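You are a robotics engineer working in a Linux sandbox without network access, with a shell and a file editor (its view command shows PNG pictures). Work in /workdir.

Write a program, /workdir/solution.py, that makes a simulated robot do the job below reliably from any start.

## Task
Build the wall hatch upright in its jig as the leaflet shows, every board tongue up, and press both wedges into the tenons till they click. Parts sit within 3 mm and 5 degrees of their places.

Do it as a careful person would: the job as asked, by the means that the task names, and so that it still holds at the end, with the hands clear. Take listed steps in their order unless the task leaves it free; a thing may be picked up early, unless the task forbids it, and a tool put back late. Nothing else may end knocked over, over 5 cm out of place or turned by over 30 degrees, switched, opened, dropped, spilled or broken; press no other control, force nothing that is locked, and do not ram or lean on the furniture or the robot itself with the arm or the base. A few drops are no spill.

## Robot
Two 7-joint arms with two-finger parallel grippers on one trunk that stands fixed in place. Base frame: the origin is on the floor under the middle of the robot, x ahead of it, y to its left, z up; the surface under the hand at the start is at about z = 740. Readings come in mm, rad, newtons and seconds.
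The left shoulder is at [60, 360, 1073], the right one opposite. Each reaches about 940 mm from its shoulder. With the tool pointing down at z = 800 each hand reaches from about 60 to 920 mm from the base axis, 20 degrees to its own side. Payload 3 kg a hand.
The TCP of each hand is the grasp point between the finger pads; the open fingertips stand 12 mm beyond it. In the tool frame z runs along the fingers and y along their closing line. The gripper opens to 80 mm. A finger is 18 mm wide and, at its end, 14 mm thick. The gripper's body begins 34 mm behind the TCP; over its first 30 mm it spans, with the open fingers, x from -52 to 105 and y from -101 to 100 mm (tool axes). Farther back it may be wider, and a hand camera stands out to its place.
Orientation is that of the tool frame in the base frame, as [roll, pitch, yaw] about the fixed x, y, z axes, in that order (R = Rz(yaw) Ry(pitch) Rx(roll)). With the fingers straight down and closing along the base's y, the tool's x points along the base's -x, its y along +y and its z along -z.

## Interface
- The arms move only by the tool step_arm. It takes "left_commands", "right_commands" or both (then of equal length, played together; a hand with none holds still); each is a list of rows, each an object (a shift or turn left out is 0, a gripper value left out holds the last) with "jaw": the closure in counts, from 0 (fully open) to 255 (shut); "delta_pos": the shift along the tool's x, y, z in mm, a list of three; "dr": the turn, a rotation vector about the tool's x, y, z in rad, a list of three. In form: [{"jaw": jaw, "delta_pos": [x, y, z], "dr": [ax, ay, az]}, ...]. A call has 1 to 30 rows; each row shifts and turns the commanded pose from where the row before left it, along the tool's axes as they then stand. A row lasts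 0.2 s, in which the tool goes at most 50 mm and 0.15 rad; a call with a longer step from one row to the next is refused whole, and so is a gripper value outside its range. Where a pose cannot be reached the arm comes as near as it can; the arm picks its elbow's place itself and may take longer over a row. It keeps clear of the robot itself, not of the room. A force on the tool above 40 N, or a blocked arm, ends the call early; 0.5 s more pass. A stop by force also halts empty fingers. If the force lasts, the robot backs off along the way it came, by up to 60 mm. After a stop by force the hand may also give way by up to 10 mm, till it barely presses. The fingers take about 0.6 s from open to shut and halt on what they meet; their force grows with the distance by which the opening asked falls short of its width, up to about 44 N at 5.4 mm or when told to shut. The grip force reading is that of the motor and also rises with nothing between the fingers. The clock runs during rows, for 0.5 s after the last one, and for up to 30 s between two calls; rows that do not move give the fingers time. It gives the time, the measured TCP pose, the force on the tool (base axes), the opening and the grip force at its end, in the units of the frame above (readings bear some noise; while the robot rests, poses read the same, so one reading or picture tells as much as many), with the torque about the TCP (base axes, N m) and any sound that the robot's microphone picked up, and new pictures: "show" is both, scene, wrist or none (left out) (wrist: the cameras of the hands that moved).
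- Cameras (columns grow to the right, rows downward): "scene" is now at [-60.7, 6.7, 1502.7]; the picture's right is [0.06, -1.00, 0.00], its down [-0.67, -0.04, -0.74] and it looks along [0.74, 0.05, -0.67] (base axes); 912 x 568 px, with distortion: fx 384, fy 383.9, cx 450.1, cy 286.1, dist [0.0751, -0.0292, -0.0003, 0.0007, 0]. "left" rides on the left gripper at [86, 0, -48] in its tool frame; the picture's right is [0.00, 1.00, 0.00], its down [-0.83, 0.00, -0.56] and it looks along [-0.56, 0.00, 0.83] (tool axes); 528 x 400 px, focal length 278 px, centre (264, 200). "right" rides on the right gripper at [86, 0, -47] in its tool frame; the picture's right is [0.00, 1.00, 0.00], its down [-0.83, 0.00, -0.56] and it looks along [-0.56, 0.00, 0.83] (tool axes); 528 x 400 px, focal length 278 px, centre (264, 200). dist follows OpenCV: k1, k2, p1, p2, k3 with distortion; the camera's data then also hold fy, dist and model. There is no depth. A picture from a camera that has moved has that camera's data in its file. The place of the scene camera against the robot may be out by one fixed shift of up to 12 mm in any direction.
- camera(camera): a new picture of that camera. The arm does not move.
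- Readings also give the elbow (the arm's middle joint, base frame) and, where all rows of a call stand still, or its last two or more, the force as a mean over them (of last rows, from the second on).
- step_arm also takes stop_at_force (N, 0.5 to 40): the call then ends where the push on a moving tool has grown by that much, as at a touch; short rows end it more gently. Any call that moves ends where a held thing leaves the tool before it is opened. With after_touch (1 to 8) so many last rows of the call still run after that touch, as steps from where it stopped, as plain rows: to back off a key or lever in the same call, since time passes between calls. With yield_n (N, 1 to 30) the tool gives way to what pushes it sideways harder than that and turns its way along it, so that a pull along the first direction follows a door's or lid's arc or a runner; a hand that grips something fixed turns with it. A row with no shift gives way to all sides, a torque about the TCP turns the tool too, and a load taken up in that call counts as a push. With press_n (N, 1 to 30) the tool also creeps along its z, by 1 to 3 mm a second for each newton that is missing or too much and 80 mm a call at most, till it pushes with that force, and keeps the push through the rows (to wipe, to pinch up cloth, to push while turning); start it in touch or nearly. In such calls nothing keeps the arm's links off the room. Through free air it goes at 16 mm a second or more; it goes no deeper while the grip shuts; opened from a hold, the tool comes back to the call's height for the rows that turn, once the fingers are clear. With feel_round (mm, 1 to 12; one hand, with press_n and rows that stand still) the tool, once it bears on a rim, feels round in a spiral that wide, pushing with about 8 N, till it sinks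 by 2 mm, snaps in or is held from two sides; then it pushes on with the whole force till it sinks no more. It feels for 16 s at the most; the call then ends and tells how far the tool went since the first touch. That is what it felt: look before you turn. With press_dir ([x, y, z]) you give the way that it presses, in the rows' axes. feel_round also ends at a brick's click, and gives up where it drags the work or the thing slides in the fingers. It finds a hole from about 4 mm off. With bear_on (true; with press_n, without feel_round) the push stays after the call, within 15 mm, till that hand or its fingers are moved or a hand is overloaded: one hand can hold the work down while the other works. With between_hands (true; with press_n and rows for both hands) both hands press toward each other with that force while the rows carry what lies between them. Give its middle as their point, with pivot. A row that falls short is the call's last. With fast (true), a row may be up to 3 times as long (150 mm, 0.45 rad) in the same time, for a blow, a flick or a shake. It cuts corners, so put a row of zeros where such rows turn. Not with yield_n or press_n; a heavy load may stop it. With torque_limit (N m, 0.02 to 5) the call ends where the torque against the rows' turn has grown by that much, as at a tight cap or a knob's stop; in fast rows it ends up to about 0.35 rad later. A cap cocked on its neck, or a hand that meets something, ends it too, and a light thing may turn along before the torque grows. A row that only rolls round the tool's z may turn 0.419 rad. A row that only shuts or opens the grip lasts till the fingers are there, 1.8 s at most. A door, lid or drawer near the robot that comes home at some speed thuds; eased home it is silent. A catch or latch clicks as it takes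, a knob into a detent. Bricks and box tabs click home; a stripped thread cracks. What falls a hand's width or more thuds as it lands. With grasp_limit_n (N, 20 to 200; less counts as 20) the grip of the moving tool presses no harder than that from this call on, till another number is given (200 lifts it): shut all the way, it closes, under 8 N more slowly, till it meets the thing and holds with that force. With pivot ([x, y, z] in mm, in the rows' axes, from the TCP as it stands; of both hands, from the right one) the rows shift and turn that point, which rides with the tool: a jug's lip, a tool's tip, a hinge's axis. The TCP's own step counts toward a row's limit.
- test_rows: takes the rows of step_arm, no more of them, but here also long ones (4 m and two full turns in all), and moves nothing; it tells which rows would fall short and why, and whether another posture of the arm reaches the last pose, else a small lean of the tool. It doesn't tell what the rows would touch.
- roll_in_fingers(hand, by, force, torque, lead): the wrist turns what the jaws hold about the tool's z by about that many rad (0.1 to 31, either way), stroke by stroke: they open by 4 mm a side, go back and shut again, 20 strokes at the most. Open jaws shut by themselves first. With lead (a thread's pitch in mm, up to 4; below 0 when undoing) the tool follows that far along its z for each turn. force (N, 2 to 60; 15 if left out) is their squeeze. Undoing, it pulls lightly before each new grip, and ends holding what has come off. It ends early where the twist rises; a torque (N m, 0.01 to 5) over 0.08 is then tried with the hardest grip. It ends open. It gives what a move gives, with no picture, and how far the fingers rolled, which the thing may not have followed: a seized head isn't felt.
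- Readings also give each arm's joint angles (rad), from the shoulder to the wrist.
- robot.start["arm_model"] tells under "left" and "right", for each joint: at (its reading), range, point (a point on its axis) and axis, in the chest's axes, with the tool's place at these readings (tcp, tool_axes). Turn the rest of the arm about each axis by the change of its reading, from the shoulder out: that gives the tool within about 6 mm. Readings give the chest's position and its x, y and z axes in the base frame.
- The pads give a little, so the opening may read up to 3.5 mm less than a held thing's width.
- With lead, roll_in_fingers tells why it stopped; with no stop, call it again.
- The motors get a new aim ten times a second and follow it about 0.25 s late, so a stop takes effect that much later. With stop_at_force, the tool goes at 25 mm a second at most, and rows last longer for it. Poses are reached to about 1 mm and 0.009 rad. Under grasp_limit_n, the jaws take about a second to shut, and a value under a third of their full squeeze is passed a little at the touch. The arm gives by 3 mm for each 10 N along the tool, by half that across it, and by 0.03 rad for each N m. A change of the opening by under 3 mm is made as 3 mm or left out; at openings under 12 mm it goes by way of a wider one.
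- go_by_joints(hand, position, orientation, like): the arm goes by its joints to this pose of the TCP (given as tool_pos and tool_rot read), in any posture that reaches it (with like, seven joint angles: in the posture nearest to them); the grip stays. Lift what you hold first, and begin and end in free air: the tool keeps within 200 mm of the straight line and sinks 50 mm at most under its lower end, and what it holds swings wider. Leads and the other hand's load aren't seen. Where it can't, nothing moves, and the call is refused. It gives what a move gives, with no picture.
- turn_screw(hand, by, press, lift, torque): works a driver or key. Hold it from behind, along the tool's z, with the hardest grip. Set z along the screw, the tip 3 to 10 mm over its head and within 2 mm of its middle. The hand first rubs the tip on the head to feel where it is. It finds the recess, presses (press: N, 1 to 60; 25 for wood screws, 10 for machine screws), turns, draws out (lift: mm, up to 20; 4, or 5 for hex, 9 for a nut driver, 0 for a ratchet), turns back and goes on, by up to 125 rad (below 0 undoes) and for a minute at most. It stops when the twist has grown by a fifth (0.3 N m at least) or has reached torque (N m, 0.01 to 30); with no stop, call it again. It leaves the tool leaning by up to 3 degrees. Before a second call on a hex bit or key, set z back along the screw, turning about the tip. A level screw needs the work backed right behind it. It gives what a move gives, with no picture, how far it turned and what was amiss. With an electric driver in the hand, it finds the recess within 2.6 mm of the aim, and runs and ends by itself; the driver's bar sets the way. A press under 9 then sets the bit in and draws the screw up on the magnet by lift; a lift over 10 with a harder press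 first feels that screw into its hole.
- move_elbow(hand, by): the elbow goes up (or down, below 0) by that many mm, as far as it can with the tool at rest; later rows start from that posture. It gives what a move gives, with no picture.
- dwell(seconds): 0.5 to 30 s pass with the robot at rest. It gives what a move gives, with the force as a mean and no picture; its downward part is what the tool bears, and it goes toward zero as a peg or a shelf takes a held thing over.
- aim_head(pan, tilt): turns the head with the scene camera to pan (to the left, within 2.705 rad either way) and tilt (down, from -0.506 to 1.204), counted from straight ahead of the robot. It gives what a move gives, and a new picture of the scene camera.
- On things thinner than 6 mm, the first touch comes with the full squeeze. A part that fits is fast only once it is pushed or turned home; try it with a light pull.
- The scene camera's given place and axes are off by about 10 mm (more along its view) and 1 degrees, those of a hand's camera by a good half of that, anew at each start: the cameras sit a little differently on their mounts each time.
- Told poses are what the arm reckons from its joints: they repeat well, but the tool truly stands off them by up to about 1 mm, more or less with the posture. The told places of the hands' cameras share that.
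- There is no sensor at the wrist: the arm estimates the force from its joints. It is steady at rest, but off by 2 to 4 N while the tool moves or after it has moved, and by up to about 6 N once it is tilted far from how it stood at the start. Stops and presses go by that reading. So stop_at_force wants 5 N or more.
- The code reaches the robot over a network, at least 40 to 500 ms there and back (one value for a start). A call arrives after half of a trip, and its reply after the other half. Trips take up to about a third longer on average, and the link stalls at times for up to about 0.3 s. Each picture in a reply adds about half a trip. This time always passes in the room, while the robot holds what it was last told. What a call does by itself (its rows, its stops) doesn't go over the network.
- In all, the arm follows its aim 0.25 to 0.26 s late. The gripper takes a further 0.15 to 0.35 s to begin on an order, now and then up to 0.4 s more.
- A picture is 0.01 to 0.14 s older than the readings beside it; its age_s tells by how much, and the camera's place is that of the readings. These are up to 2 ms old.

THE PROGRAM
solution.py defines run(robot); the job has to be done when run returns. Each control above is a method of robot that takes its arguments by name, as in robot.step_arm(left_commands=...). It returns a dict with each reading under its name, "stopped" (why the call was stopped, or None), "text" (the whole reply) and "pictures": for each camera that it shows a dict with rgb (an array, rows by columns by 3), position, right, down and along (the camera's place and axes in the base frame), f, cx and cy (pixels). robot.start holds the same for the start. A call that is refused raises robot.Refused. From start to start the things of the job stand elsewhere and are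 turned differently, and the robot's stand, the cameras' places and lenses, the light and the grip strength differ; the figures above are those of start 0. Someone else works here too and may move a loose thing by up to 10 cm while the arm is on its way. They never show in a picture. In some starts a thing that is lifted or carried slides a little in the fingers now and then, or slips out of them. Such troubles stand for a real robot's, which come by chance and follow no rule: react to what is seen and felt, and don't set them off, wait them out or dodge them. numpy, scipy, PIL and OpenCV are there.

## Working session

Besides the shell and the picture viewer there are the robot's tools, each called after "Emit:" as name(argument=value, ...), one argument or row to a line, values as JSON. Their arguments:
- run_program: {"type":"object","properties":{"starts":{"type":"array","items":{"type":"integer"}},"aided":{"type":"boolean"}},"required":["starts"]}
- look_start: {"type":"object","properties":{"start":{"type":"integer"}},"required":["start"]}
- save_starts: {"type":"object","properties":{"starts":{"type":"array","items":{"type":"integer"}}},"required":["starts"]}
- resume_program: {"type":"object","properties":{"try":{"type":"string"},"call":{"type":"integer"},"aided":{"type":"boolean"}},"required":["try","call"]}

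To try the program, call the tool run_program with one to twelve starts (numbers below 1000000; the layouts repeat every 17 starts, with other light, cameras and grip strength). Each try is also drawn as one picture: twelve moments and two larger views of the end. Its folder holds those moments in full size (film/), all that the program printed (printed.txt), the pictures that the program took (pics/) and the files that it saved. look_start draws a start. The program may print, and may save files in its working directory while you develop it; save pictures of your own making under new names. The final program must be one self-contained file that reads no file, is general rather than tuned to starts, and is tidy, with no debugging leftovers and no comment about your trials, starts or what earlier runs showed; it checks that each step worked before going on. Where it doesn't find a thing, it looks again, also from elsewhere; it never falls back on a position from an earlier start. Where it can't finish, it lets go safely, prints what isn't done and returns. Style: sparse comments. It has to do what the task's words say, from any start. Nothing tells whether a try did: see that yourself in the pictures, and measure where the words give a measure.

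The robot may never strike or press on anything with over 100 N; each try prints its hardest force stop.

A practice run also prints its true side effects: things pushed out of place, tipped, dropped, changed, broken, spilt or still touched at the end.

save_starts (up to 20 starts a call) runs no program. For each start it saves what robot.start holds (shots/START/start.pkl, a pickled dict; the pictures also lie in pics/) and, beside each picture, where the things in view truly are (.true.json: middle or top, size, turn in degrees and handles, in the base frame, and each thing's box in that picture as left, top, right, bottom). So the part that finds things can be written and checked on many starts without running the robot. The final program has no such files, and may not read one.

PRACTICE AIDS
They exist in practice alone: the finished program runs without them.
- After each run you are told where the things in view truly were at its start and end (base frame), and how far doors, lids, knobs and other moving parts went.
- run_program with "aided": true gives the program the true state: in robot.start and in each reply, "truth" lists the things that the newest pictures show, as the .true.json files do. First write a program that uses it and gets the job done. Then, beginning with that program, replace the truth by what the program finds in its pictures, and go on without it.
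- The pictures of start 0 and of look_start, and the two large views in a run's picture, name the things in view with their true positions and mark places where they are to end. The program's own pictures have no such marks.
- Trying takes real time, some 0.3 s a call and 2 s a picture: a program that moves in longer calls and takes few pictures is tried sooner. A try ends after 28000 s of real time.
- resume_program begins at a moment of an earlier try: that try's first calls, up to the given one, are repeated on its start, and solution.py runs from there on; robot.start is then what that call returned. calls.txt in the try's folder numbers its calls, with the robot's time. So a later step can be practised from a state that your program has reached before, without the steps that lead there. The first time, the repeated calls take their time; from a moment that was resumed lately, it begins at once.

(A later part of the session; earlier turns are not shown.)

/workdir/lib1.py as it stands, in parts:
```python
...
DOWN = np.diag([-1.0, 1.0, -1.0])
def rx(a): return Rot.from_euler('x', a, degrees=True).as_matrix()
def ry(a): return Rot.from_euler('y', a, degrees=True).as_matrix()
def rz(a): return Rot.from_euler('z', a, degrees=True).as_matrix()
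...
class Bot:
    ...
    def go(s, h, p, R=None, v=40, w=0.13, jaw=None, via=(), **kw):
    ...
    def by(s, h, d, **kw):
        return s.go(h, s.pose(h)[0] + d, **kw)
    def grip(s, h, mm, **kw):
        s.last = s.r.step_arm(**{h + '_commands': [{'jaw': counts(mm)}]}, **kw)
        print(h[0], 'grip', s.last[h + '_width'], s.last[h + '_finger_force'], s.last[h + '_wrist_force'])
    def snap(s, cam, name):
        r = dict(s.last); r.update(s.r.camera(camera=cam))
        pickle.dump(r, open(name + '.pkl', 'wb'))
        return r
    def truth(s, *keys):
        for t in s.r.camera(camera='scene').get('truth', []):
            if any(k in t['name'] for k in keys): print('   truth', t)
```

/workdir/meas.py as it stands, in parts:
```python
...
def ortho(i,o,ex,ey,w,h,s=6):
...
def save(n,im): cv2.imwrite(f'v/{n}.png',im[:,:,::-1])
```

View /workdir/v/a.png

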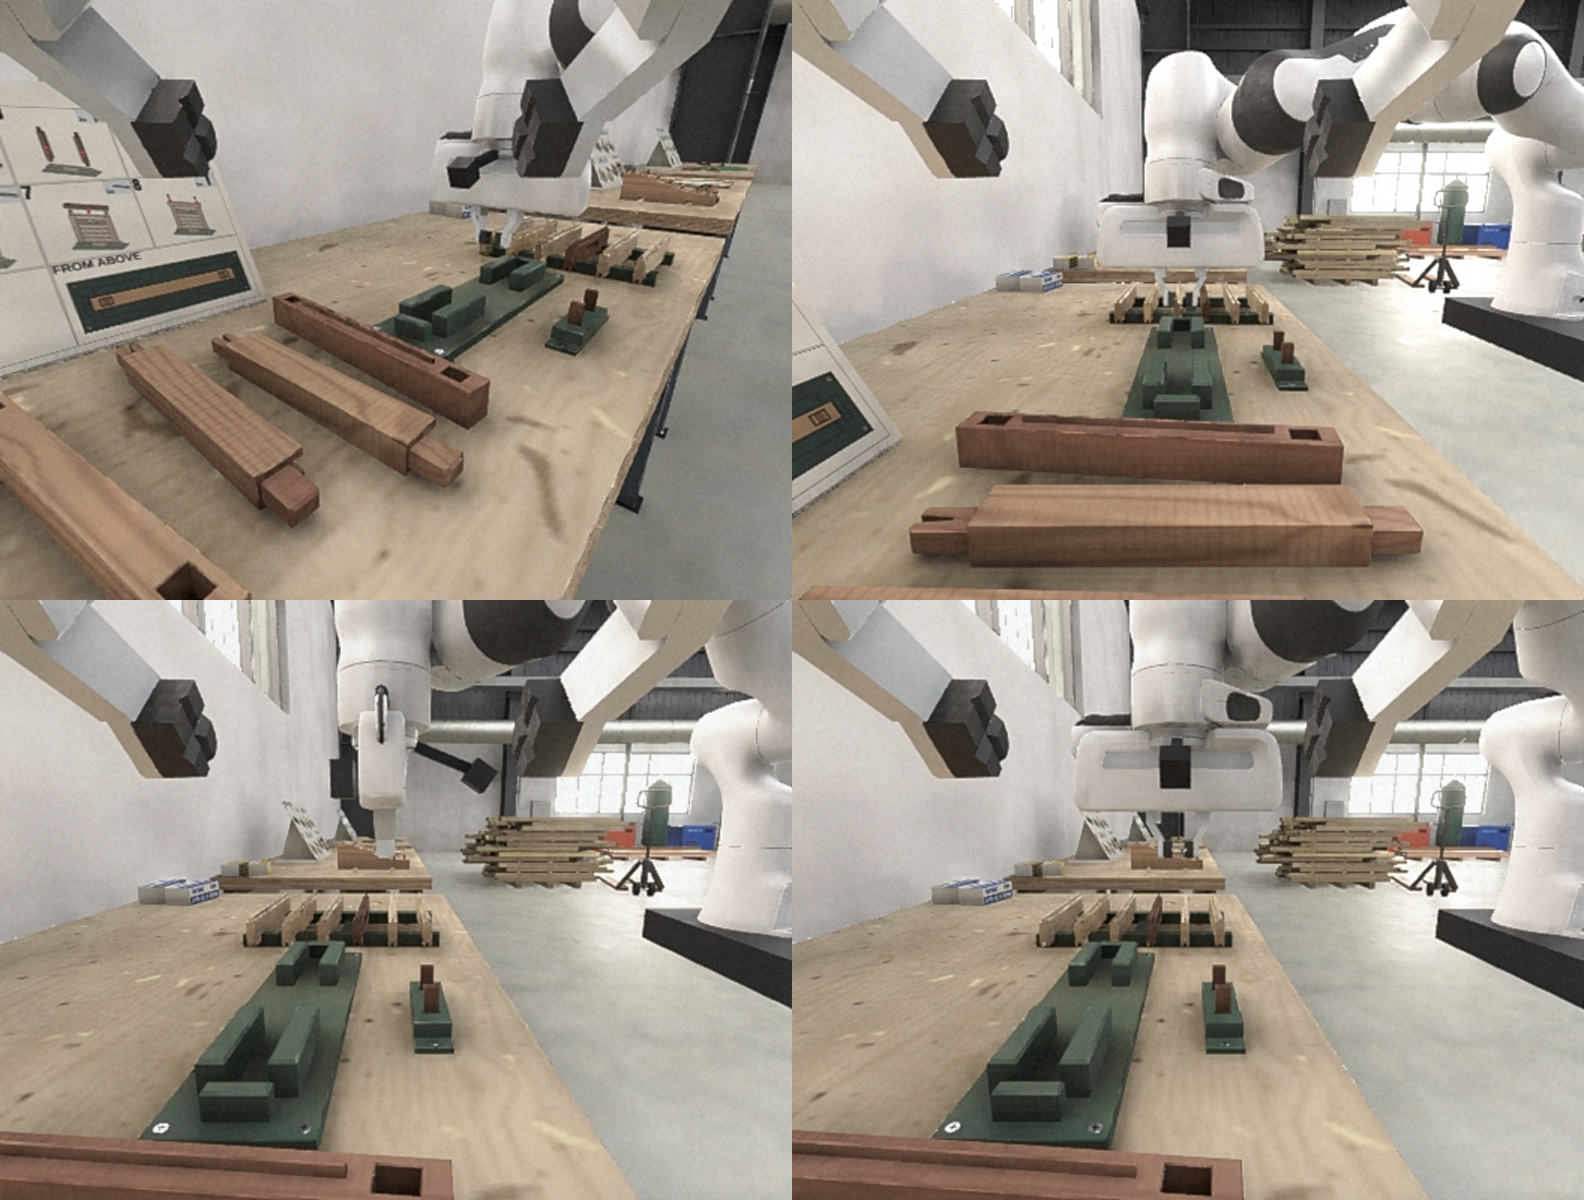

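View /workdir/v/b.png

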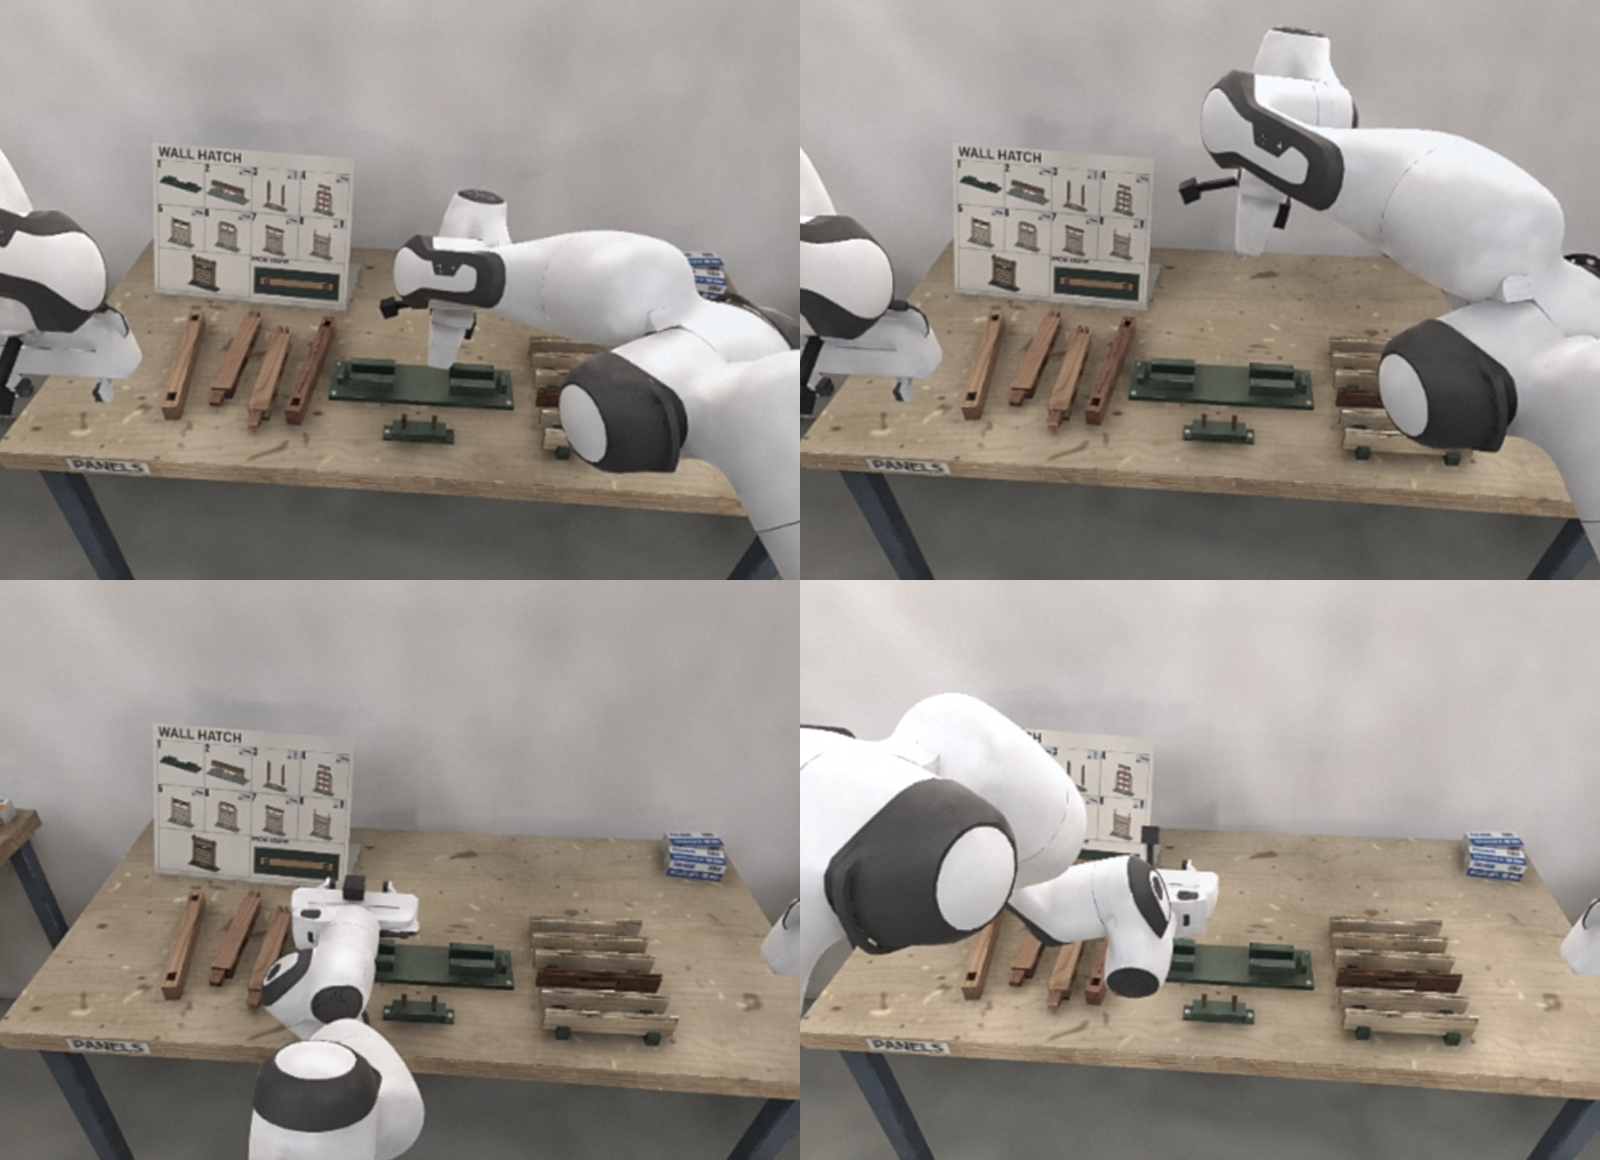

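```bash
cd /workdir; python3 - <<'EOF'
from meas import *
def fr(c,yaw):
    a=np.radians(yaw); return np.array(c,float),np.array([np.cos(a),np.sin(a),0]),np.array([-np.sin(a),np.cos(a),0])
up=np.array([0,0,1.])
a=ortho(24,[695,-203,768],[1,0,0],-up,50,56,10)
b=ortho(25,[695,-407,768],[1,0,0],-up,50,56,10)
o,ex,ey=fr([786,277,753],1)
c=ortho(9,o-110.5*ex,ey,-up,50,56,10)
d=ortho(9,o-140.5*ex,ey,-up,50,56,10)
e=ortho(2,[653.5,25,768],[0,1,0],-up,50,56,10)
f=ortho(2,[660,25,784],[0,1,0],[1,0,0],50,56,10)
g=ortho(0,[660,25,784],[0,1,0],[1,0,0],50,56,10)
h=ortho(28,[639,-230,768],[0,1,0],-up,80,56,10)[:,300:]
i=ortho(1,[660,29,768],[1,0,0],-up,50,56,10)
save('a',np.vstack([np.hstack([a,b,c]),np.hstack([d,e,f]),np.hstack([g,h,i])]))
EOF
```

```text
(no output)
```

View /workdir/v/a.png

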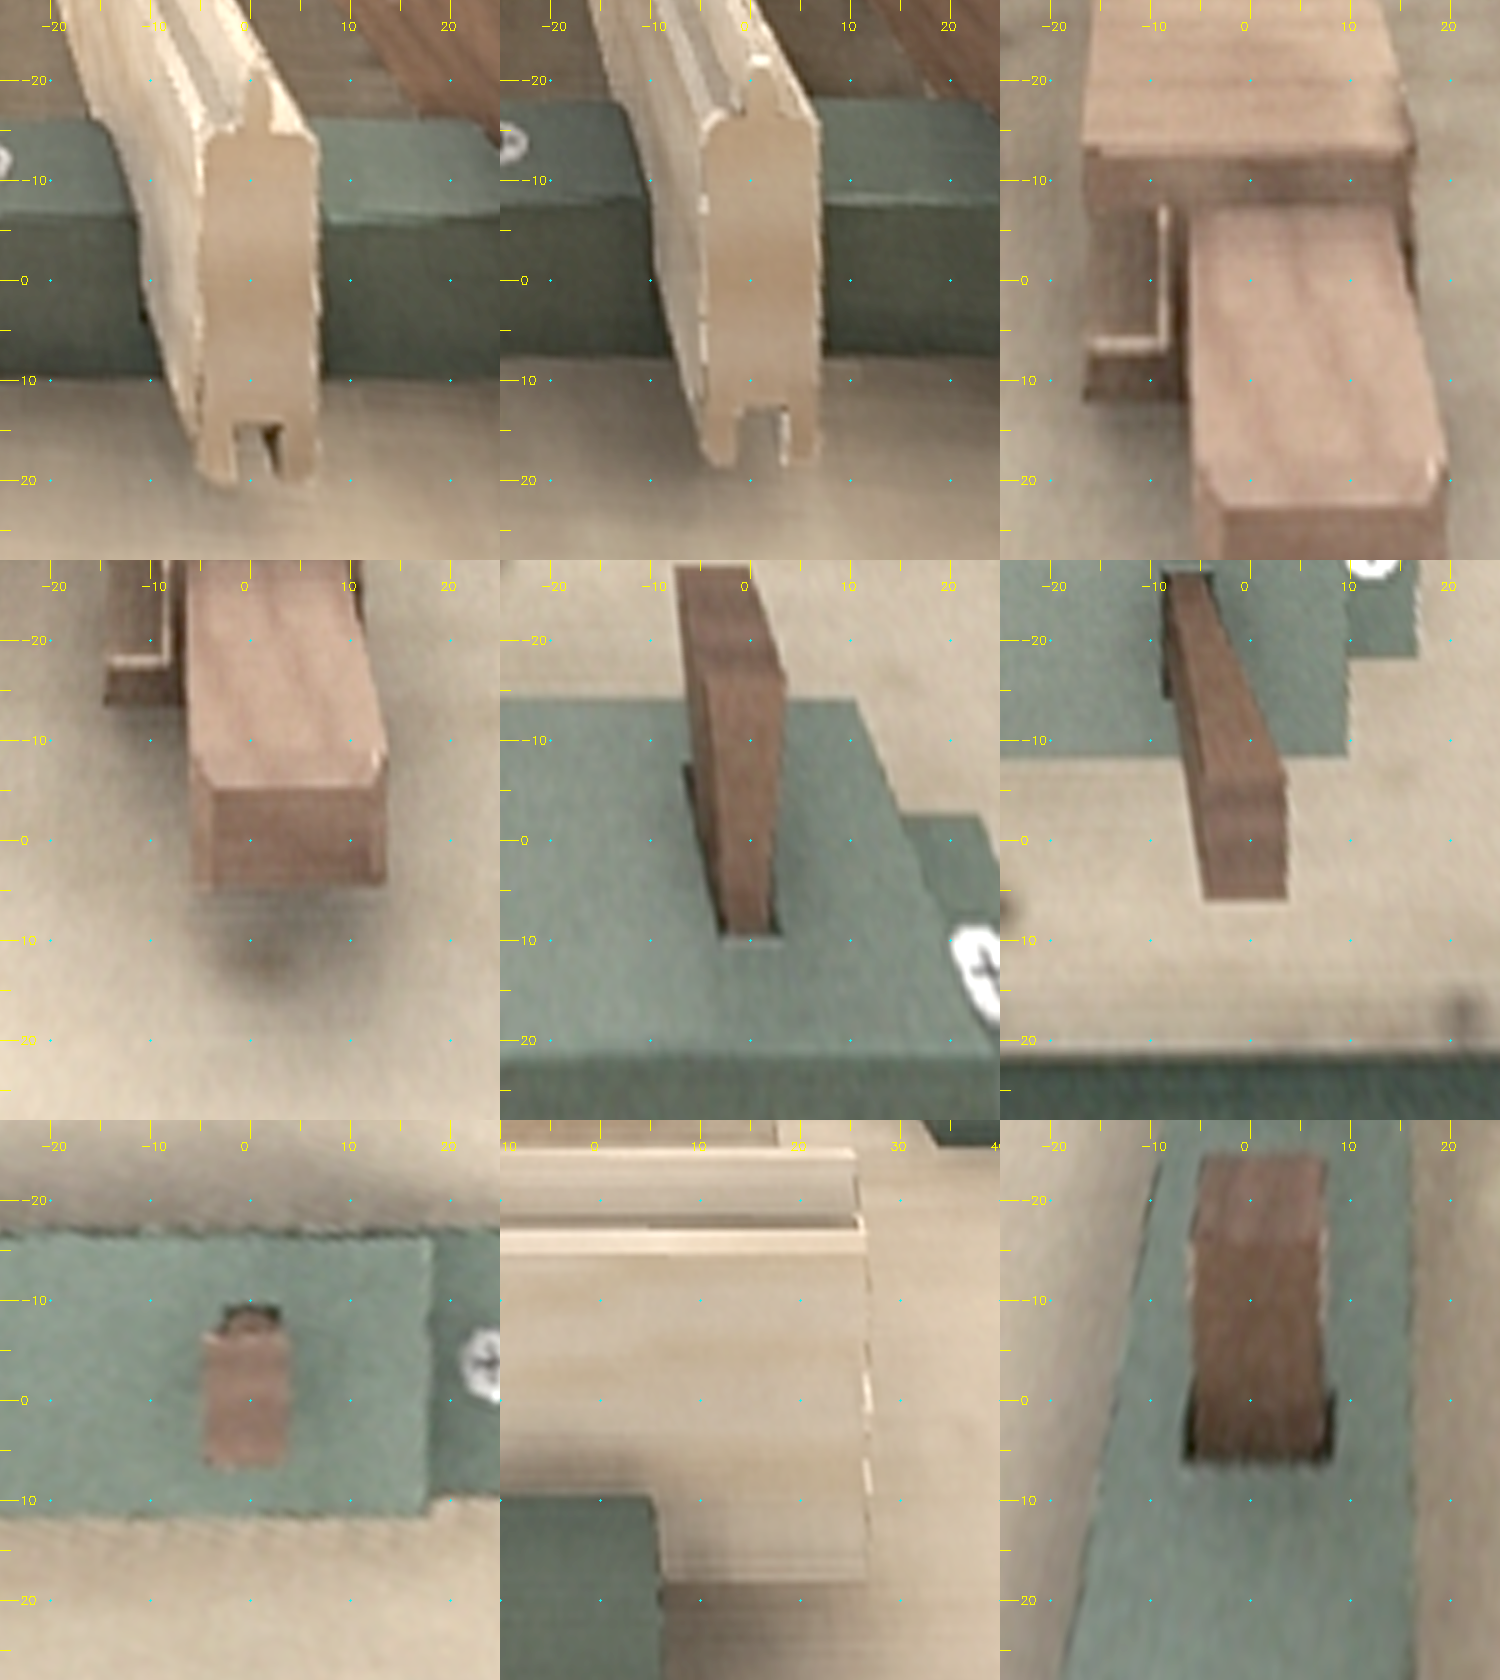

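```bash
cd /workdir; cat >> lib1.py <<'EOF'

def frame(p=(0, 0, 0), R=np.eye(3)):
    T = np.eye(4); T[:3, :3] = R; T[:3, 3] = p
    return T
def pr(T): return T[:3, 3].copy(), T[:3, :3].copy()
def up(T, d): return frame([0, 0, d]) @ T
LYING = np.array([[0, 0, 1.], [0, -1, 0], [1, 0, 0]])
JIG = frame([785, 0, 750])
def stile_grip(z, side=1, p=0, gx=2.5):
    return frame([side * gx, 0, z], rz(0 if side > 0 else 180) @ ry(p) @ np.array([[0, 0, -1.], [0, 1, 0], [1, 0, 0]]))
EOF
cat > exp4.py <<'EOF'
def run(robot):
    b = Bot(robot)
    th = {}
    for t in robot.start['truth']: th.setdefault(t['name'], []).append(t)
    b.go('right', [450, -450, 1030], DOWN)
    t = th['tongued rail'][0]
    T = frame([*t['centre'][:2], 757], rz(t['yaw'] + 90))
    G = frame([0, 0, 7], rx(-20) @ rz(90) @ DOWN)
    b.go('left', [650, 250, 950], rz(-180) @ DOWN, via=[([620, 250, 1000], rz(-90) @ DOWN)])
    b.go('left', *pr(up(T @ G, 50)), jaw=40)
    b.go('left', *pr(T @ G), v=20, stop_at_force=10)
    b.grip('left', 0)
    b.by('left', [0, 0, 60], v=20)
    way = [pr(frame([700, 170, 830], rz(a)) @ G) for a in (90, 180, 270, 360)]
    S = JIG @ frame([0, 0, 17]) @ G
    b.go('left', *pr(up(S, 50)), via=way)
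    b.go('left', *pr(up(S, 32)))
    b.go('left', *pr(up(S, 32)))
    b.by('left', [0, 0, -35], stop_at_force=10)
    b.grip('left', 45)
    b.by('left', [0, 0, 70])
    b.truth('tongued')
    G0 = frame([0, 0, 7], rx(-20) @ rz(90) @ DOWN)
    b.go('left', [700, 250, 900], rz(-180) @ DOWN, via=[([700, 200, 900], rz(0) @ DOWN), ([700, 200, 900], rz(-90) @ DOWN)])
    for i, t in enumerate(sorted(th['grooved stile'], key=lambda t: t['centre'][1])):
        T = frame(t['centre'], rz(t['yaw'] + 90) @ LYING) @ frame([0, 0, -110.5])
        G = stile_grip(110 if i == 0 else 95)
        b.go('left', *pr(up(T @ G, 50)), jaw=42)
        b.go('left', *pr(T @ G), v=20, stop_at_force=10)
        b.grip('left', 0)
        b.by('left', [0, 0, 60], v=20)
        b.go('left', [720, 300, 960])
        b.go('left', *pr(frame([720, 260, 850], rz(180)) @ G))
        h = 'left'
        if i == 1:
            H = frame([630, 0, 850], rz(90))
            b.go('left', *pr(H @ G), via=[pr(frame([650, 200, 850], rz(160)) @ G)])
            G = stile_grip(130, -1, gx=1)
            b.go('right', *pr(H @ G @ frame([0, 0, -60])), via=[([550, -300, 1000], rz(-90) @ DOWN)], jaw=50)
            b.snap('right', 'h0')
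            b.snap('scene', 's0')
            b.go('right', *pr(H @ G), v=20, stop_at_force=10)
            b.grip('right', 0)
            b.grip('left', 60)
            b.by('left', [0, 120, 0])
            b.go('left', *pr(frame([600, 330, 880], rz(160)) @ stile_grip(110)))
            h = 'right'
            b.go(h, *pr(frame([680, -112, 850], rz(0)) @ G))
        S = JIG @ frame([0, 112 if i == 0 else -112, 34], rz(180 if i == 0 else 0)) @ G
        b.go(h, *pr(up(S, 55)))
        b.go(h, *pr(up(S, 36)))
        b.go(h, *pr(up(S, 36)))
        b.truth('stile')
        b.by(h, [0, 0, -39], stop_at_force=10)
        b.grip(h, 60)
        b.by(h, [-80, 0, 0])
        b.truth('stile', 'tongued')
        if i == 0:
            b.go('left', [680, 300, 950])
            b.go('left', [700, 330, 920], rz(-180) @ DOWN)
EOF
cat lib1.py exp4.py > solution.py
```

```text
(no output)
```

Emit:
run_program(
  starts=[0],
  aided=true,
)

```text
start 0: the program ran to its end; ended at 111 s after 56 calls; force stops 0; side effects: none; picture: runs/006_start0/film.png
truly, at the start (base frame, mm): tongued rail middle [807.0, 203.0, 760.0], turned -5.0 degrees; grooved rail middle [801.0, 440.0, 757.0], turned 8.0 degrees; grooved stile middle [786.0, 277.0, 753.0], turned -89.0 degrees; grooved stile middle [835.0, 350.0, 753.0], turned -91.0 degrees; pale hatch board middle [645.0, -305.0, 769.0], turned -90.0 degrees; pale hatch board middle [695.0, -305.0, 769.0], turned -90.0 degrees; pale hatch board middle [795.0, -305.0, 769.0], turned -90.0 degrees; pale hatch board middle [845.0, -305.0, 769.0], turned -90.0 degrees; slotted hatch board middle [745.0, -305.0, 769.0], turned -90.0 degrees; pale hatch board middle [895.0, -305.0, 769.0], turned -90.0 degrees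; tenon wedge middle [660.0, 25.0, 765.0], turned -90.0 degrees; tenon wedge middle [660.0, -25.0, 765.0], turned -90.0 degrees
truly, at the end (base frame, mm): tongued rail middle [785.0, 0.0, 772.0], turned -90.0 degrees; grooved rail middle [801.0, 440.0, 757.0], turned 8.0 degrees; grooved stile middle [785.0, 112.0, 897.0], turned -90.0 degrees; grooved stile middle [835.0, 350.0, 753.0], turned -91.0 degrees; pale hatch board middle [795.0, -305.0, 769.0], turned -90.0 degrees; pale hatch board middle [845.0, -305.0, 769.0], turned -90.0 degrees; slotted hatch board middle [745.0, -305.0, 769.0], turned -90.0 degrees; pale hatch board middle [895.0, -305.0, 769.0], turned -90.0 degrees; tenon wedge middle [660.0, 25.0, 765.0], turned -90.0 degrees; tenon wedge middle [660.0, -25.0, 765.0], turned -90.0 degrees
 ] [ 0.5   0.06 -0.19] F [2.8, 0.5, -1.7] T [-0.22, -0.08, 0.08] w 60.0 J [ 1.71  1.72 -1.32  2.68 -2.86  1.34  1.58]  
r [660.9 -70.1 978.9] err [-18.1  41.9  -1.1] [-0.12  0.18 34.  ] F [1.4, 3.4, -0.2] T [-0.15, 0.01, -0.15] w 0.0 J [-0.34  0.46  0.74  2.21  2.86  0.93 -0.14]  {'right hand out of reach, approached as far as the arm can': 'row 9 (row 9: joint 5 at its end (1 is at the shoulder); short by 8.0 mm and 0.105 rad)'}
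r [678.7 -76.2 977.3] err [-105.3   35.8    8.3] [ 0.33 -0.08 29.37] F [1.2, 3.0, -0.9] T [-0.25, -0.06, -0.13] w 0.0 J [-0.88  1.26  1.32  2.11  2.85  0.74 -1.  ]  {'right hand out of reach, approached as far as the arm can': 'row 1 (row 1: joint 5 at its end (1 is at the shoulder); short by 7.0 mm and 0.035 rad)'}
r [680.8 -77.2 976.2] err [-103.2   34.8   26.2] [ 0.27 -0.06 28.85] F [1.3, 3.0, -1.2] T [-0.05, -0.05, -0.1] w 0.0 J [-0.89  1.34  1.34  2.1   2.86  0.73 -1.09]  {'right hand out of reach, approached as far as the arm can': 'row 1 (row 1: joint 5 at its end (1 is at the shoulder); short by 26.0 mm and 0.122 rad)'}
r [682.7 -77.6 975.2] err [-101.3   34.4   25.2] [ 0.27 -0.06 28.4 ] F [1.2, 3.1, -1.0] T [-0.11, -0.09, -0.24] w 0.0 J [-0.89  1.32  1.33  2.1   2.86  0.74 -1.07]  {'right hand out of reach, approached as far as the arm can': 'row 1 (row 1: joint 5 at its end (1 is at the shoulder); short by 26.0 mm and 0.122 rad)'}
   truth {'name': 'grooved stile', 'centre': [785.0, 112.0, 897.0], 'size': [34.0, 26.0, 281.0], 'yaw': -90.0, 'tilt': 0, 'foot_top_z': [756.0, 1037.0]}
   truth {'name': 'grooved stile', 'centre': [835.0, 350.0, 753.0], 'size': [34.0, 26.0, 281.0], 'yaw': -91.0, 'tilt': 90, 'foot_top_z': [740.0, 766.0]}
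r [683.7 -78.1 936.4] err [ 1.  -0.5  0.2] [-0.   -0.03 -0.  ] F [1.9, 2.6, -0.3] T [-0.23, 0.0, -0.18] w 0.0 J [-0.86  1.36  1.27  2.08  2.77  0.77 -1.03]  
r grip 59.5 0.1 [2.0, 2.7, -0.3]
r [603.  -78.2 936.7] err [-0.6 -0.1  0.1] [-0.    0.02 -0.11] F [0.8, 2.6, -0.3] T [-0.07, 0.14, -0.1] w 59.5 J [-0.98  1.36  1.27  2.35  2.79  0.92 -1.1 ]  
   truth {'name': 'tongued rail', 'centre': [785.0, 0.0, 772.0], 'size': [280.0, 26.0, 40.0], 'yaw': -90.0, 'tilt': 0, 'foot_top_z': [752.0, 791.0]}
   truth {'name': 'grooved stile', 'centre': [785.0, 112.0, 897.0], 'size': [34.0, 26.0, 281.0], 'yaw': -90.0, 'tilt': 0, 'foot_top_z': [756.0, 1037.0]}
   truth {'name': 'grooved stile', 'centre': [835.0, 350.0, 753.0], 'size': [34.0, 26.0, 281.0], 'yaw': -91.0, 'tilt': 90, 'foot_top_z': [740.0, 766.0]}
```

```bash
cd /workdir; cut -c1-330 runs/006_start0/printed.txt | head -52
```

```text
r [ 450.2 -449.2 1029.3] err [ 0.2  0.8 -0.7] [ 0.09 -0.17  0.09] F [0.0, 0.0, 0.9] T [0.08, 0.06, -0.04] w 80.0 J [-0.06 -0.41 -0.16  2.6  -0.08  0.94 -0.17]  
l [649.5 250.5 951.8] err [-0.5  0.5  1.8] [0.21 0.   0.11] F [-0.8, 0.6, -0.3] T [-0.09, -0.02, 0.26] w 80.0 J [-0.07  0.3   0.26  2.   -0.11  0.85 -2.88]  
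l [806.7 201.9 813.6] err [-0.3 -1.1 -0.4] [0.02 0.   0.02] F [1.0, -0.2, -0.7] T [0.0, -0.11, 0.09] w 40.1 J [ 0.08  0.88  0.14  1.54 -0.35  0.4  -2.78]  
l [807.8 203.  764.6] err [0.8 0.  0.6] [-0.1  -0.1  -0.02] F [0.4, 0.2, 0.9] T [-0.12, 0.02, 0.08] w 40.1 J [ 0.11  0.99  0.1   1.48 -0.33  0.34 -2.78]  
l grip 25.6 43.6 [0.0, 0.3, 1.0]
l [807.8 203.4 824.7] err [0.1 0.1 0.2] [ 0.   -0.   -0.11] F [0.8, 1.1, -0.8] T [-0.16, 0.1, 0.04] w 25.6 J [ 0.08  0.86  0.14  1.54 -0.33  0.41 -2.79]  
l [784.7   0.1 823.6] err [-0.3  0.1 -0.4] [-0.11  0.09 -0.21] F [-1.0, 0.4, -1.2] T [0.02, -0.17, 0.18] w 25.6 J [ 0.67  1.2  -0.52  0.93  0.93  1.08  1.6 ]  
l [785.9   0.2 807.6] err [0.9 0.2 1.6] [-0.23 -0.09  0.31] F [0.7, 0.9, -0.1] T [0.01, -0.03, 0.21] w 25.6 J [ 0.65  1.24 -0.5   0.9   0.93  1.06  1.61]  
l [784.4  -0.2 804.8] err [-0.6 -0.2 -1.2] [-0.11 -0.02  0.28] F [-2.0, 1.1, -0.1] T [0.1, -0.38, 0.24] w 25.6 J [ 0.66  1.24 -0.5   0.91  0.93  1.06  1.6 ]  
l [784.6  -2.  784.9] err [ 0.2 -1.8 15.1] [ 0.8  -0.17 -0.4 ] F [0.9, -2.1, -0.3] T [-0.21, -0.37, 0.36] w 25.6 J [ 0.65  1.28 -0.49  0.87  0.92  1.04  1.61] stopped in row 1 (left hand): the force on the tool changed by as much as was asked; the commanded pose now lies on the row's line, as far along as the tool got {'stopped 
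l grip 44.6 0.0 [-0.9, 0.7, 0.7]
l [784.6  -0.3 854.9] err [-0.6 -0.5 -0.4] [ 0.   -0.   -0.11] F [-1.4, 0.7, -0.1] T [-0.1, -0.1, 0.04] w 44.6 J [ 0.66  1.14 -0.5   0.95  0.88  1.11  1.62]  
   truth {'name': 'tongued rail', 'centre': [785.0, 0.0, 772.0], 'size': [280.0, 26.0, 40.0], 'yaw': -90.0, 'tilt': 0, 'foot_top_z': [752.0, 791.0]}
l [698.1 249.1 900.2] err [-1.9 -0.9  0.2] [ 0.09 -0.4  -0.11] F [-0.2, 0.6, 1.5] T [-0.04, -0.08, 0.2] w 44.6 J [ 0.23  0.5  -0.06  1.83  0.04  0.81 -2.99]  
l [785.5 278.8 806.2] err [-0.    1.81  0.7 ] [0.09 0.12 0.2 ] F [-1.4, 1.2, 1.2] T [-0.17, -0.18, 0.24] w 41.6 J [ 0.14  0.91 -0.04  1.38  0.04  0.86 -3.03]  
l [785.4 277.1 754.4] err [-0.1   0.11 -1.1 ] [0.21 0.   0.2 ] F [-2.1, 0.6, 0.8] T [-0.2, -0.36, 0.3] w 41.6 J [ 0.16  1.01 -0.06  1.34  0.07  0.79 -3.04]  
l grip 33.6 43.6 [-3.0, 1.2, 2.4]
l [785.5 277.3 814.4] err [ 0.2  0.3 -0.1] [-0.    0.11 -0.  ] F [0.1, 0.6, -0.8] T [-0.02, -0.07, 0.15] w 33.6 J [ 0.15  0.89 -0.05  1.39  0.05  0.86 -3.03]  
l [719.2 300.4 960.3] err [-0.8  0.4  0.3] [ 0.   -0.11  0.  ] F [-1.1, 2.0, -0.3] T [-0.27, -0.26, 0.26] w 33.6 J [ 0.16  0.46 -0.08  1.73  0.04  0.96 -3.05]  
l [717.9 264.4 960.6] err [0.4 4.4 0.6] [-0.12 13.28  0.59] F [1.9, 0.0, -0.8] T [-0.07, -0.02, 0.2] w 33.6 J [-0.44  0.4   0.61  2.16 -2.86  0.75 -0.4 ]  {'left hand out of reach, approached as far as the arm can': 'row 12 (row 12: joint 5 at its end (1 is at the shoulder); short by 2.0 mm and 0.105 rad)'}
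l [782.8 112.1 949.1] err [0.3 0.1 0.1] [-0.33 -0.03  0.14] F [2.6, -1.2, -2.6] T [-0.07, -0.03, 0.32] w 33.6 J [-0.15  0.75  0.62  1.85 -2.8   1.09 -0.58]  
l [782.8 111.7 930.9] err [ 0.3 -0.3  0.9] [ 0.1  -0.04  0.09] F [3.2, -0.8, -1.5] T [-0.1, -0.02, 0.24] w 33.6 J [-0.13  0.78  0.6   1.84 -2.81  1.11 -0.58]  
l [782.1 111.9 930. ] err [-0.4 -0.1  0. ] [-0.01 -0.    0.09] F [1.4, -1.0, -1.9] T [-0.18, 0.01, 0.22] w 33.6 J [-0.13  0.78  0.6   1.84 -2.81  1.11 -0.58]  
   truth {'name': 'grooved stile', 'centre': [784.0, 112.0, 931.0], 'size': [34.0, 26.0, 281.0], 'yaw': -90.0, 'tilt': 0, 'foot_top_z': [790.0, 1072.0]}
   truth {'name': 'grooved stile', 'centre': [835.0, 350.0, 753.0], 'size': [34.0, 26.0, 281.0], 'yaw': -91.0, 'tilt': 90, 'foot_top_z': [740.0, 766.0]}
l [782.7 111.9 895.4] err [0.6 0.  4.4] [-0.08 -0.05 -0.07] F [0.1, -1.5, 7.7] T [-0.31, 0.16, 0.3] w 33.6 J [-0.07  0.84  0.52  1.81 -2.83  1.14 -0.53]  
l grip 59.7 0.0 [1.9, -1.0, -0.6]
l [702.6 112.5 890.4] err [-0.1  0.7 -5. ] [ 0.02 -0.05 -0.34] F [2.9, -2.2, 0.6] T [-0.02, 0.2, 0.3] w 59.7 J [-0.08  0.7   0.56  2.11 -2.79  1.3  -0.47]  
   truth {'name': 'tongued rail', 'centre': [785.0, 0.0, 772.0], 'size': [280.0, 26.0, 40.0], 'yaw': -90.0, 'tilt': 0, 'foot_top_z': [752.0, 791.0]}
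   truth {'name': 'grooved stile', 'centre': [785.0, 112.0, 897.0], 'size': [34.0, 26.0, 281.0], 'yaw': -90.0, 'tilt': 0, 'foot_top_z': [756.0, 1037.0]}
   truth {'name': 'grooved stile', 'centre': [835.0, 350.0, 753.0], 'size': [34.0, 26.0, 281.0], 'yaw': -91.0, 'tilt': 90, 'foot_top_z': [740.0, 766.0]}
l [679.9 300.6 949.9] err [-0.1  0.6 -0.1] [-0.08  0.12 -0.01] F [1.9, -1.4, -1.4] T [-0.05, -0.18, 0.29] w 59.7 J [ 1.23  0.65 -1.05  2.35 -2.86  1.01  0.42]  
l [681.  301.4 948.8] err [-19.  -28.6  28.8] [ -0.22 -86.52  -0.01] F [2.3, -0.2, -1.0] T [-0.17, -0.08, 0.09] w 59.7 J [ 1.51  1.19 -1.29  2.3  -2.86  0.79  0.98]  {'left hand out of reach, approached as far as the arm can': 'row 1 (row 1: joint 5 at its end (1 is at the shoulder); short by 2.0 mm and 0.07 rad)'}
l [680.9 301.4 948.7] err [-138.6   -48.87  143.2 ] [ -0.97 -86.57   0.78] F [2.2, -0.3, -0.6] T [-0.18, -0.08, 0.07] w 41.6 J [ 1.51  1.19 -1.29  2.3  -2.86  0.79  0.98]  {'left hand out of reach, approached as far as the arm can': 'row 1 (row 1: joint 5 at its end (1 is at the shoulder); short by 17.0 mm and 0.122 rad)'}
l [680.9 301.4 948.7] err [-138.6   -48.87  193.2 ] [ -0.97 -86.57   0.78] F [2.3, -0.4, -0.6] T [-0.18, -0.08, 0.08] w 41.6 J [ 1.51  1.19 -1.29  2.3  -2.86  0.79  0.98]  {'left hand out of reach, approached as far as the arm can': 'row 1 (row 1: joint 5 at its end (1 is at the shoulder); short by 19.0 mm and 0.122 rad)'}
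l grip 0.0 30.2 [2.2, -0.3, -0.6]
l [680.9 301.5 950.5] err [  0.    0.1 -58.2] [0.02 0.   0.06] F [2.6, -2.1, -1.2] T [-0.18, -0.03, 0.28] w 0.0 J [ 1.5   1.17 -1.29  2.3  -2.86  0.79  0.96]  {'left hand out of reach, approached as far as the arm can': 'row 1 (row 1: joint 5 at its end (1 is at the shoulder); short by 18.0 mm and 0.0 rad)'}
l [688.2 300.8 952.1] err [-31.8   0.8  -7.9] [ 0.02 -0.52 -0.  ] F [2.2, 0.7, -1.6] T [-0.09, -0.16, -0.12] w 0.0 J [ 1.49  1.18 -1.29  2.28 -2.85  0.79  0.96]  {'left hand out of reach, approached as far as the arm can': 'row 1 (row 1: joint 5 at its end (1 is at the shoulder); short by 13.0 mm and 0.0 rad)'}
l [717.1 260.3 945.4] err [-0.4  0.3  0.4] [0.01 0.   0.42] F [1.6, -0.9, -1.1] T [-0.16, -0.06, 0.18] w 0.0 J [ 1.46  1.23 -1.26  2.13 -2.71  0.71  0.86]  
l [633.2  72.4 943.4] err [ 3.2 69.9 -1.6] [-1.15 -0.33 24.53] F [1.4, 0.0, 0.6] T [0.07, -0.15, 0.09] w 0.0 J [ 1.63  1.72 -1.32  2.28 -2.86  1.82  1.48]  {'left hand out of reach, approached as far as the arm can': 'row 10 (row 10: joint 2, 5 at its end (1 is at the shoulder); short by 10.0 mm and 0.07 rad)'}
r [631.2 -61.7 981.2] err [ 1.2 -0.7  1.2] [-0.24 -0.22 -0.25] F [-0.1, 5.0, -1.2] T [-0.1, 0.11, 0.08] w 50.0 J [-0.15  0.55  0.36  1.97  1.59  1.32  0.63]  
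r [629.2  -0.2 978.6] err [-0.8  0.8 -1.4] [-0.01 -0.   -0.01] F [-1.0, 4.9, -0.8] T [-0.25, 0.15, -0.15] w 50.0 J [-0.07  0.59  0.41  1.92  1.66  1.22  0.63]  
r grip 0.0 30.3 [-1.0, 4.6, -0.8]
l grip 60.0 0.2 [2.6, 0.1, 0.0]
l [632.7 191.7 942.9] err [-0.6 -0.1 -0.4] [-0.45  0.01  0.11] F [2.5, 0.2, 0.7] T [0.06, -0.08, -0.05] w 60.0 J [ 1.4   1.72 -1.29  2.35 -2.85  2.13  1.49]  
l [598.7 331.3 990.8] err [1.05 0.44 0.8 ] [ 0.5   0.06 -0.19] F [2.8, 0.5, -1.7] T [-0.22, -0.08, 0.08] w 60.0 J [ 1.71  1.72 -1.32  2.68 -2.86  1.34  1.58]  
r [660.9 -70.1 978.9] err [-18.1  41.9  -1.1] [-0.12  0.18 34.  ] F [1.4, 3.4, -0.2] T [-0.15, 0.01, -0.15] w 0.0 J [-0.34  0.46  0.74  2.21  2.86  0.93 -0.14]  {'right hand out of reach, approached as far as the arm can': 'row 9 (row 9: joint 5 at its end (1 is at the shoulder); short by 8.0 mm and 0.105 rad)'}
r [678.7 -76.2 977.3] err [-105.3   35.8    8.3] [ 0.33 -0.08 29.37] F [1.2, 3.0, -0.9] T [-0.25, -0.06, -0.13] w 0.0 J [-0.88  1.26  1.32  2.11  2.85  0.74 -1.  ]  {'right hand out of reach, approached as far as the arm can': 'row 1 (row 1: joint 5 at its end (1 is at the shoulder); short by 7.0 mm and 0.035 rad)'}
r [680.8 -77.2 976.2] err [-103.2   34.8   26.2] [ 0.27 -0.06 28.85] F [1.3, 3.0, -1.2] T [-0.05, -0.05, -0.1] w 0.0 J [-0.89  1.34  1.34  2.1   2.86  0.73 -1.09]  {'right hand out of reach, approached as far as the arm can': 'row 1 (row 1: joint 5 at its end (1 is at the shoulder); short by 26.0 mm and 0.122 rad)'}
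r [682.7 -77.6 975.2] err [-101.3   34.4   25.2] [ 0.27 -0.06 28.4 ] F [1.2, 3.1, -1.0] T [-0.11, -0.09, -0.24] w 0.0 J [-0.89  1.32  1.33  2.1   2.86  0.74 -1.07]  {'right hand out of reach, approached as far as the arm can': 'row 1 (row 1: joint 5 at its end (1 is at the shoulder); short by 26.0 mm and 0.122 rad)'}
   truth {'name': 'grooved stile', 'centre': [785.0, 112.0, 897.0], 'size': [34.0, 26.0, 281.0], 'yaw': -90.0, 'tilt': 0, 'foot_top_z': [756.0, 1037.0]}
   truth {'name': 'grooved stile', 'centre': [835.0, 350.0, 753.0], 'size': [34.0, 26.0, 281.0], 'yaw': -91.0, 'tilt': 90, 'foot_top_z': [740.0, 766.0]}
```

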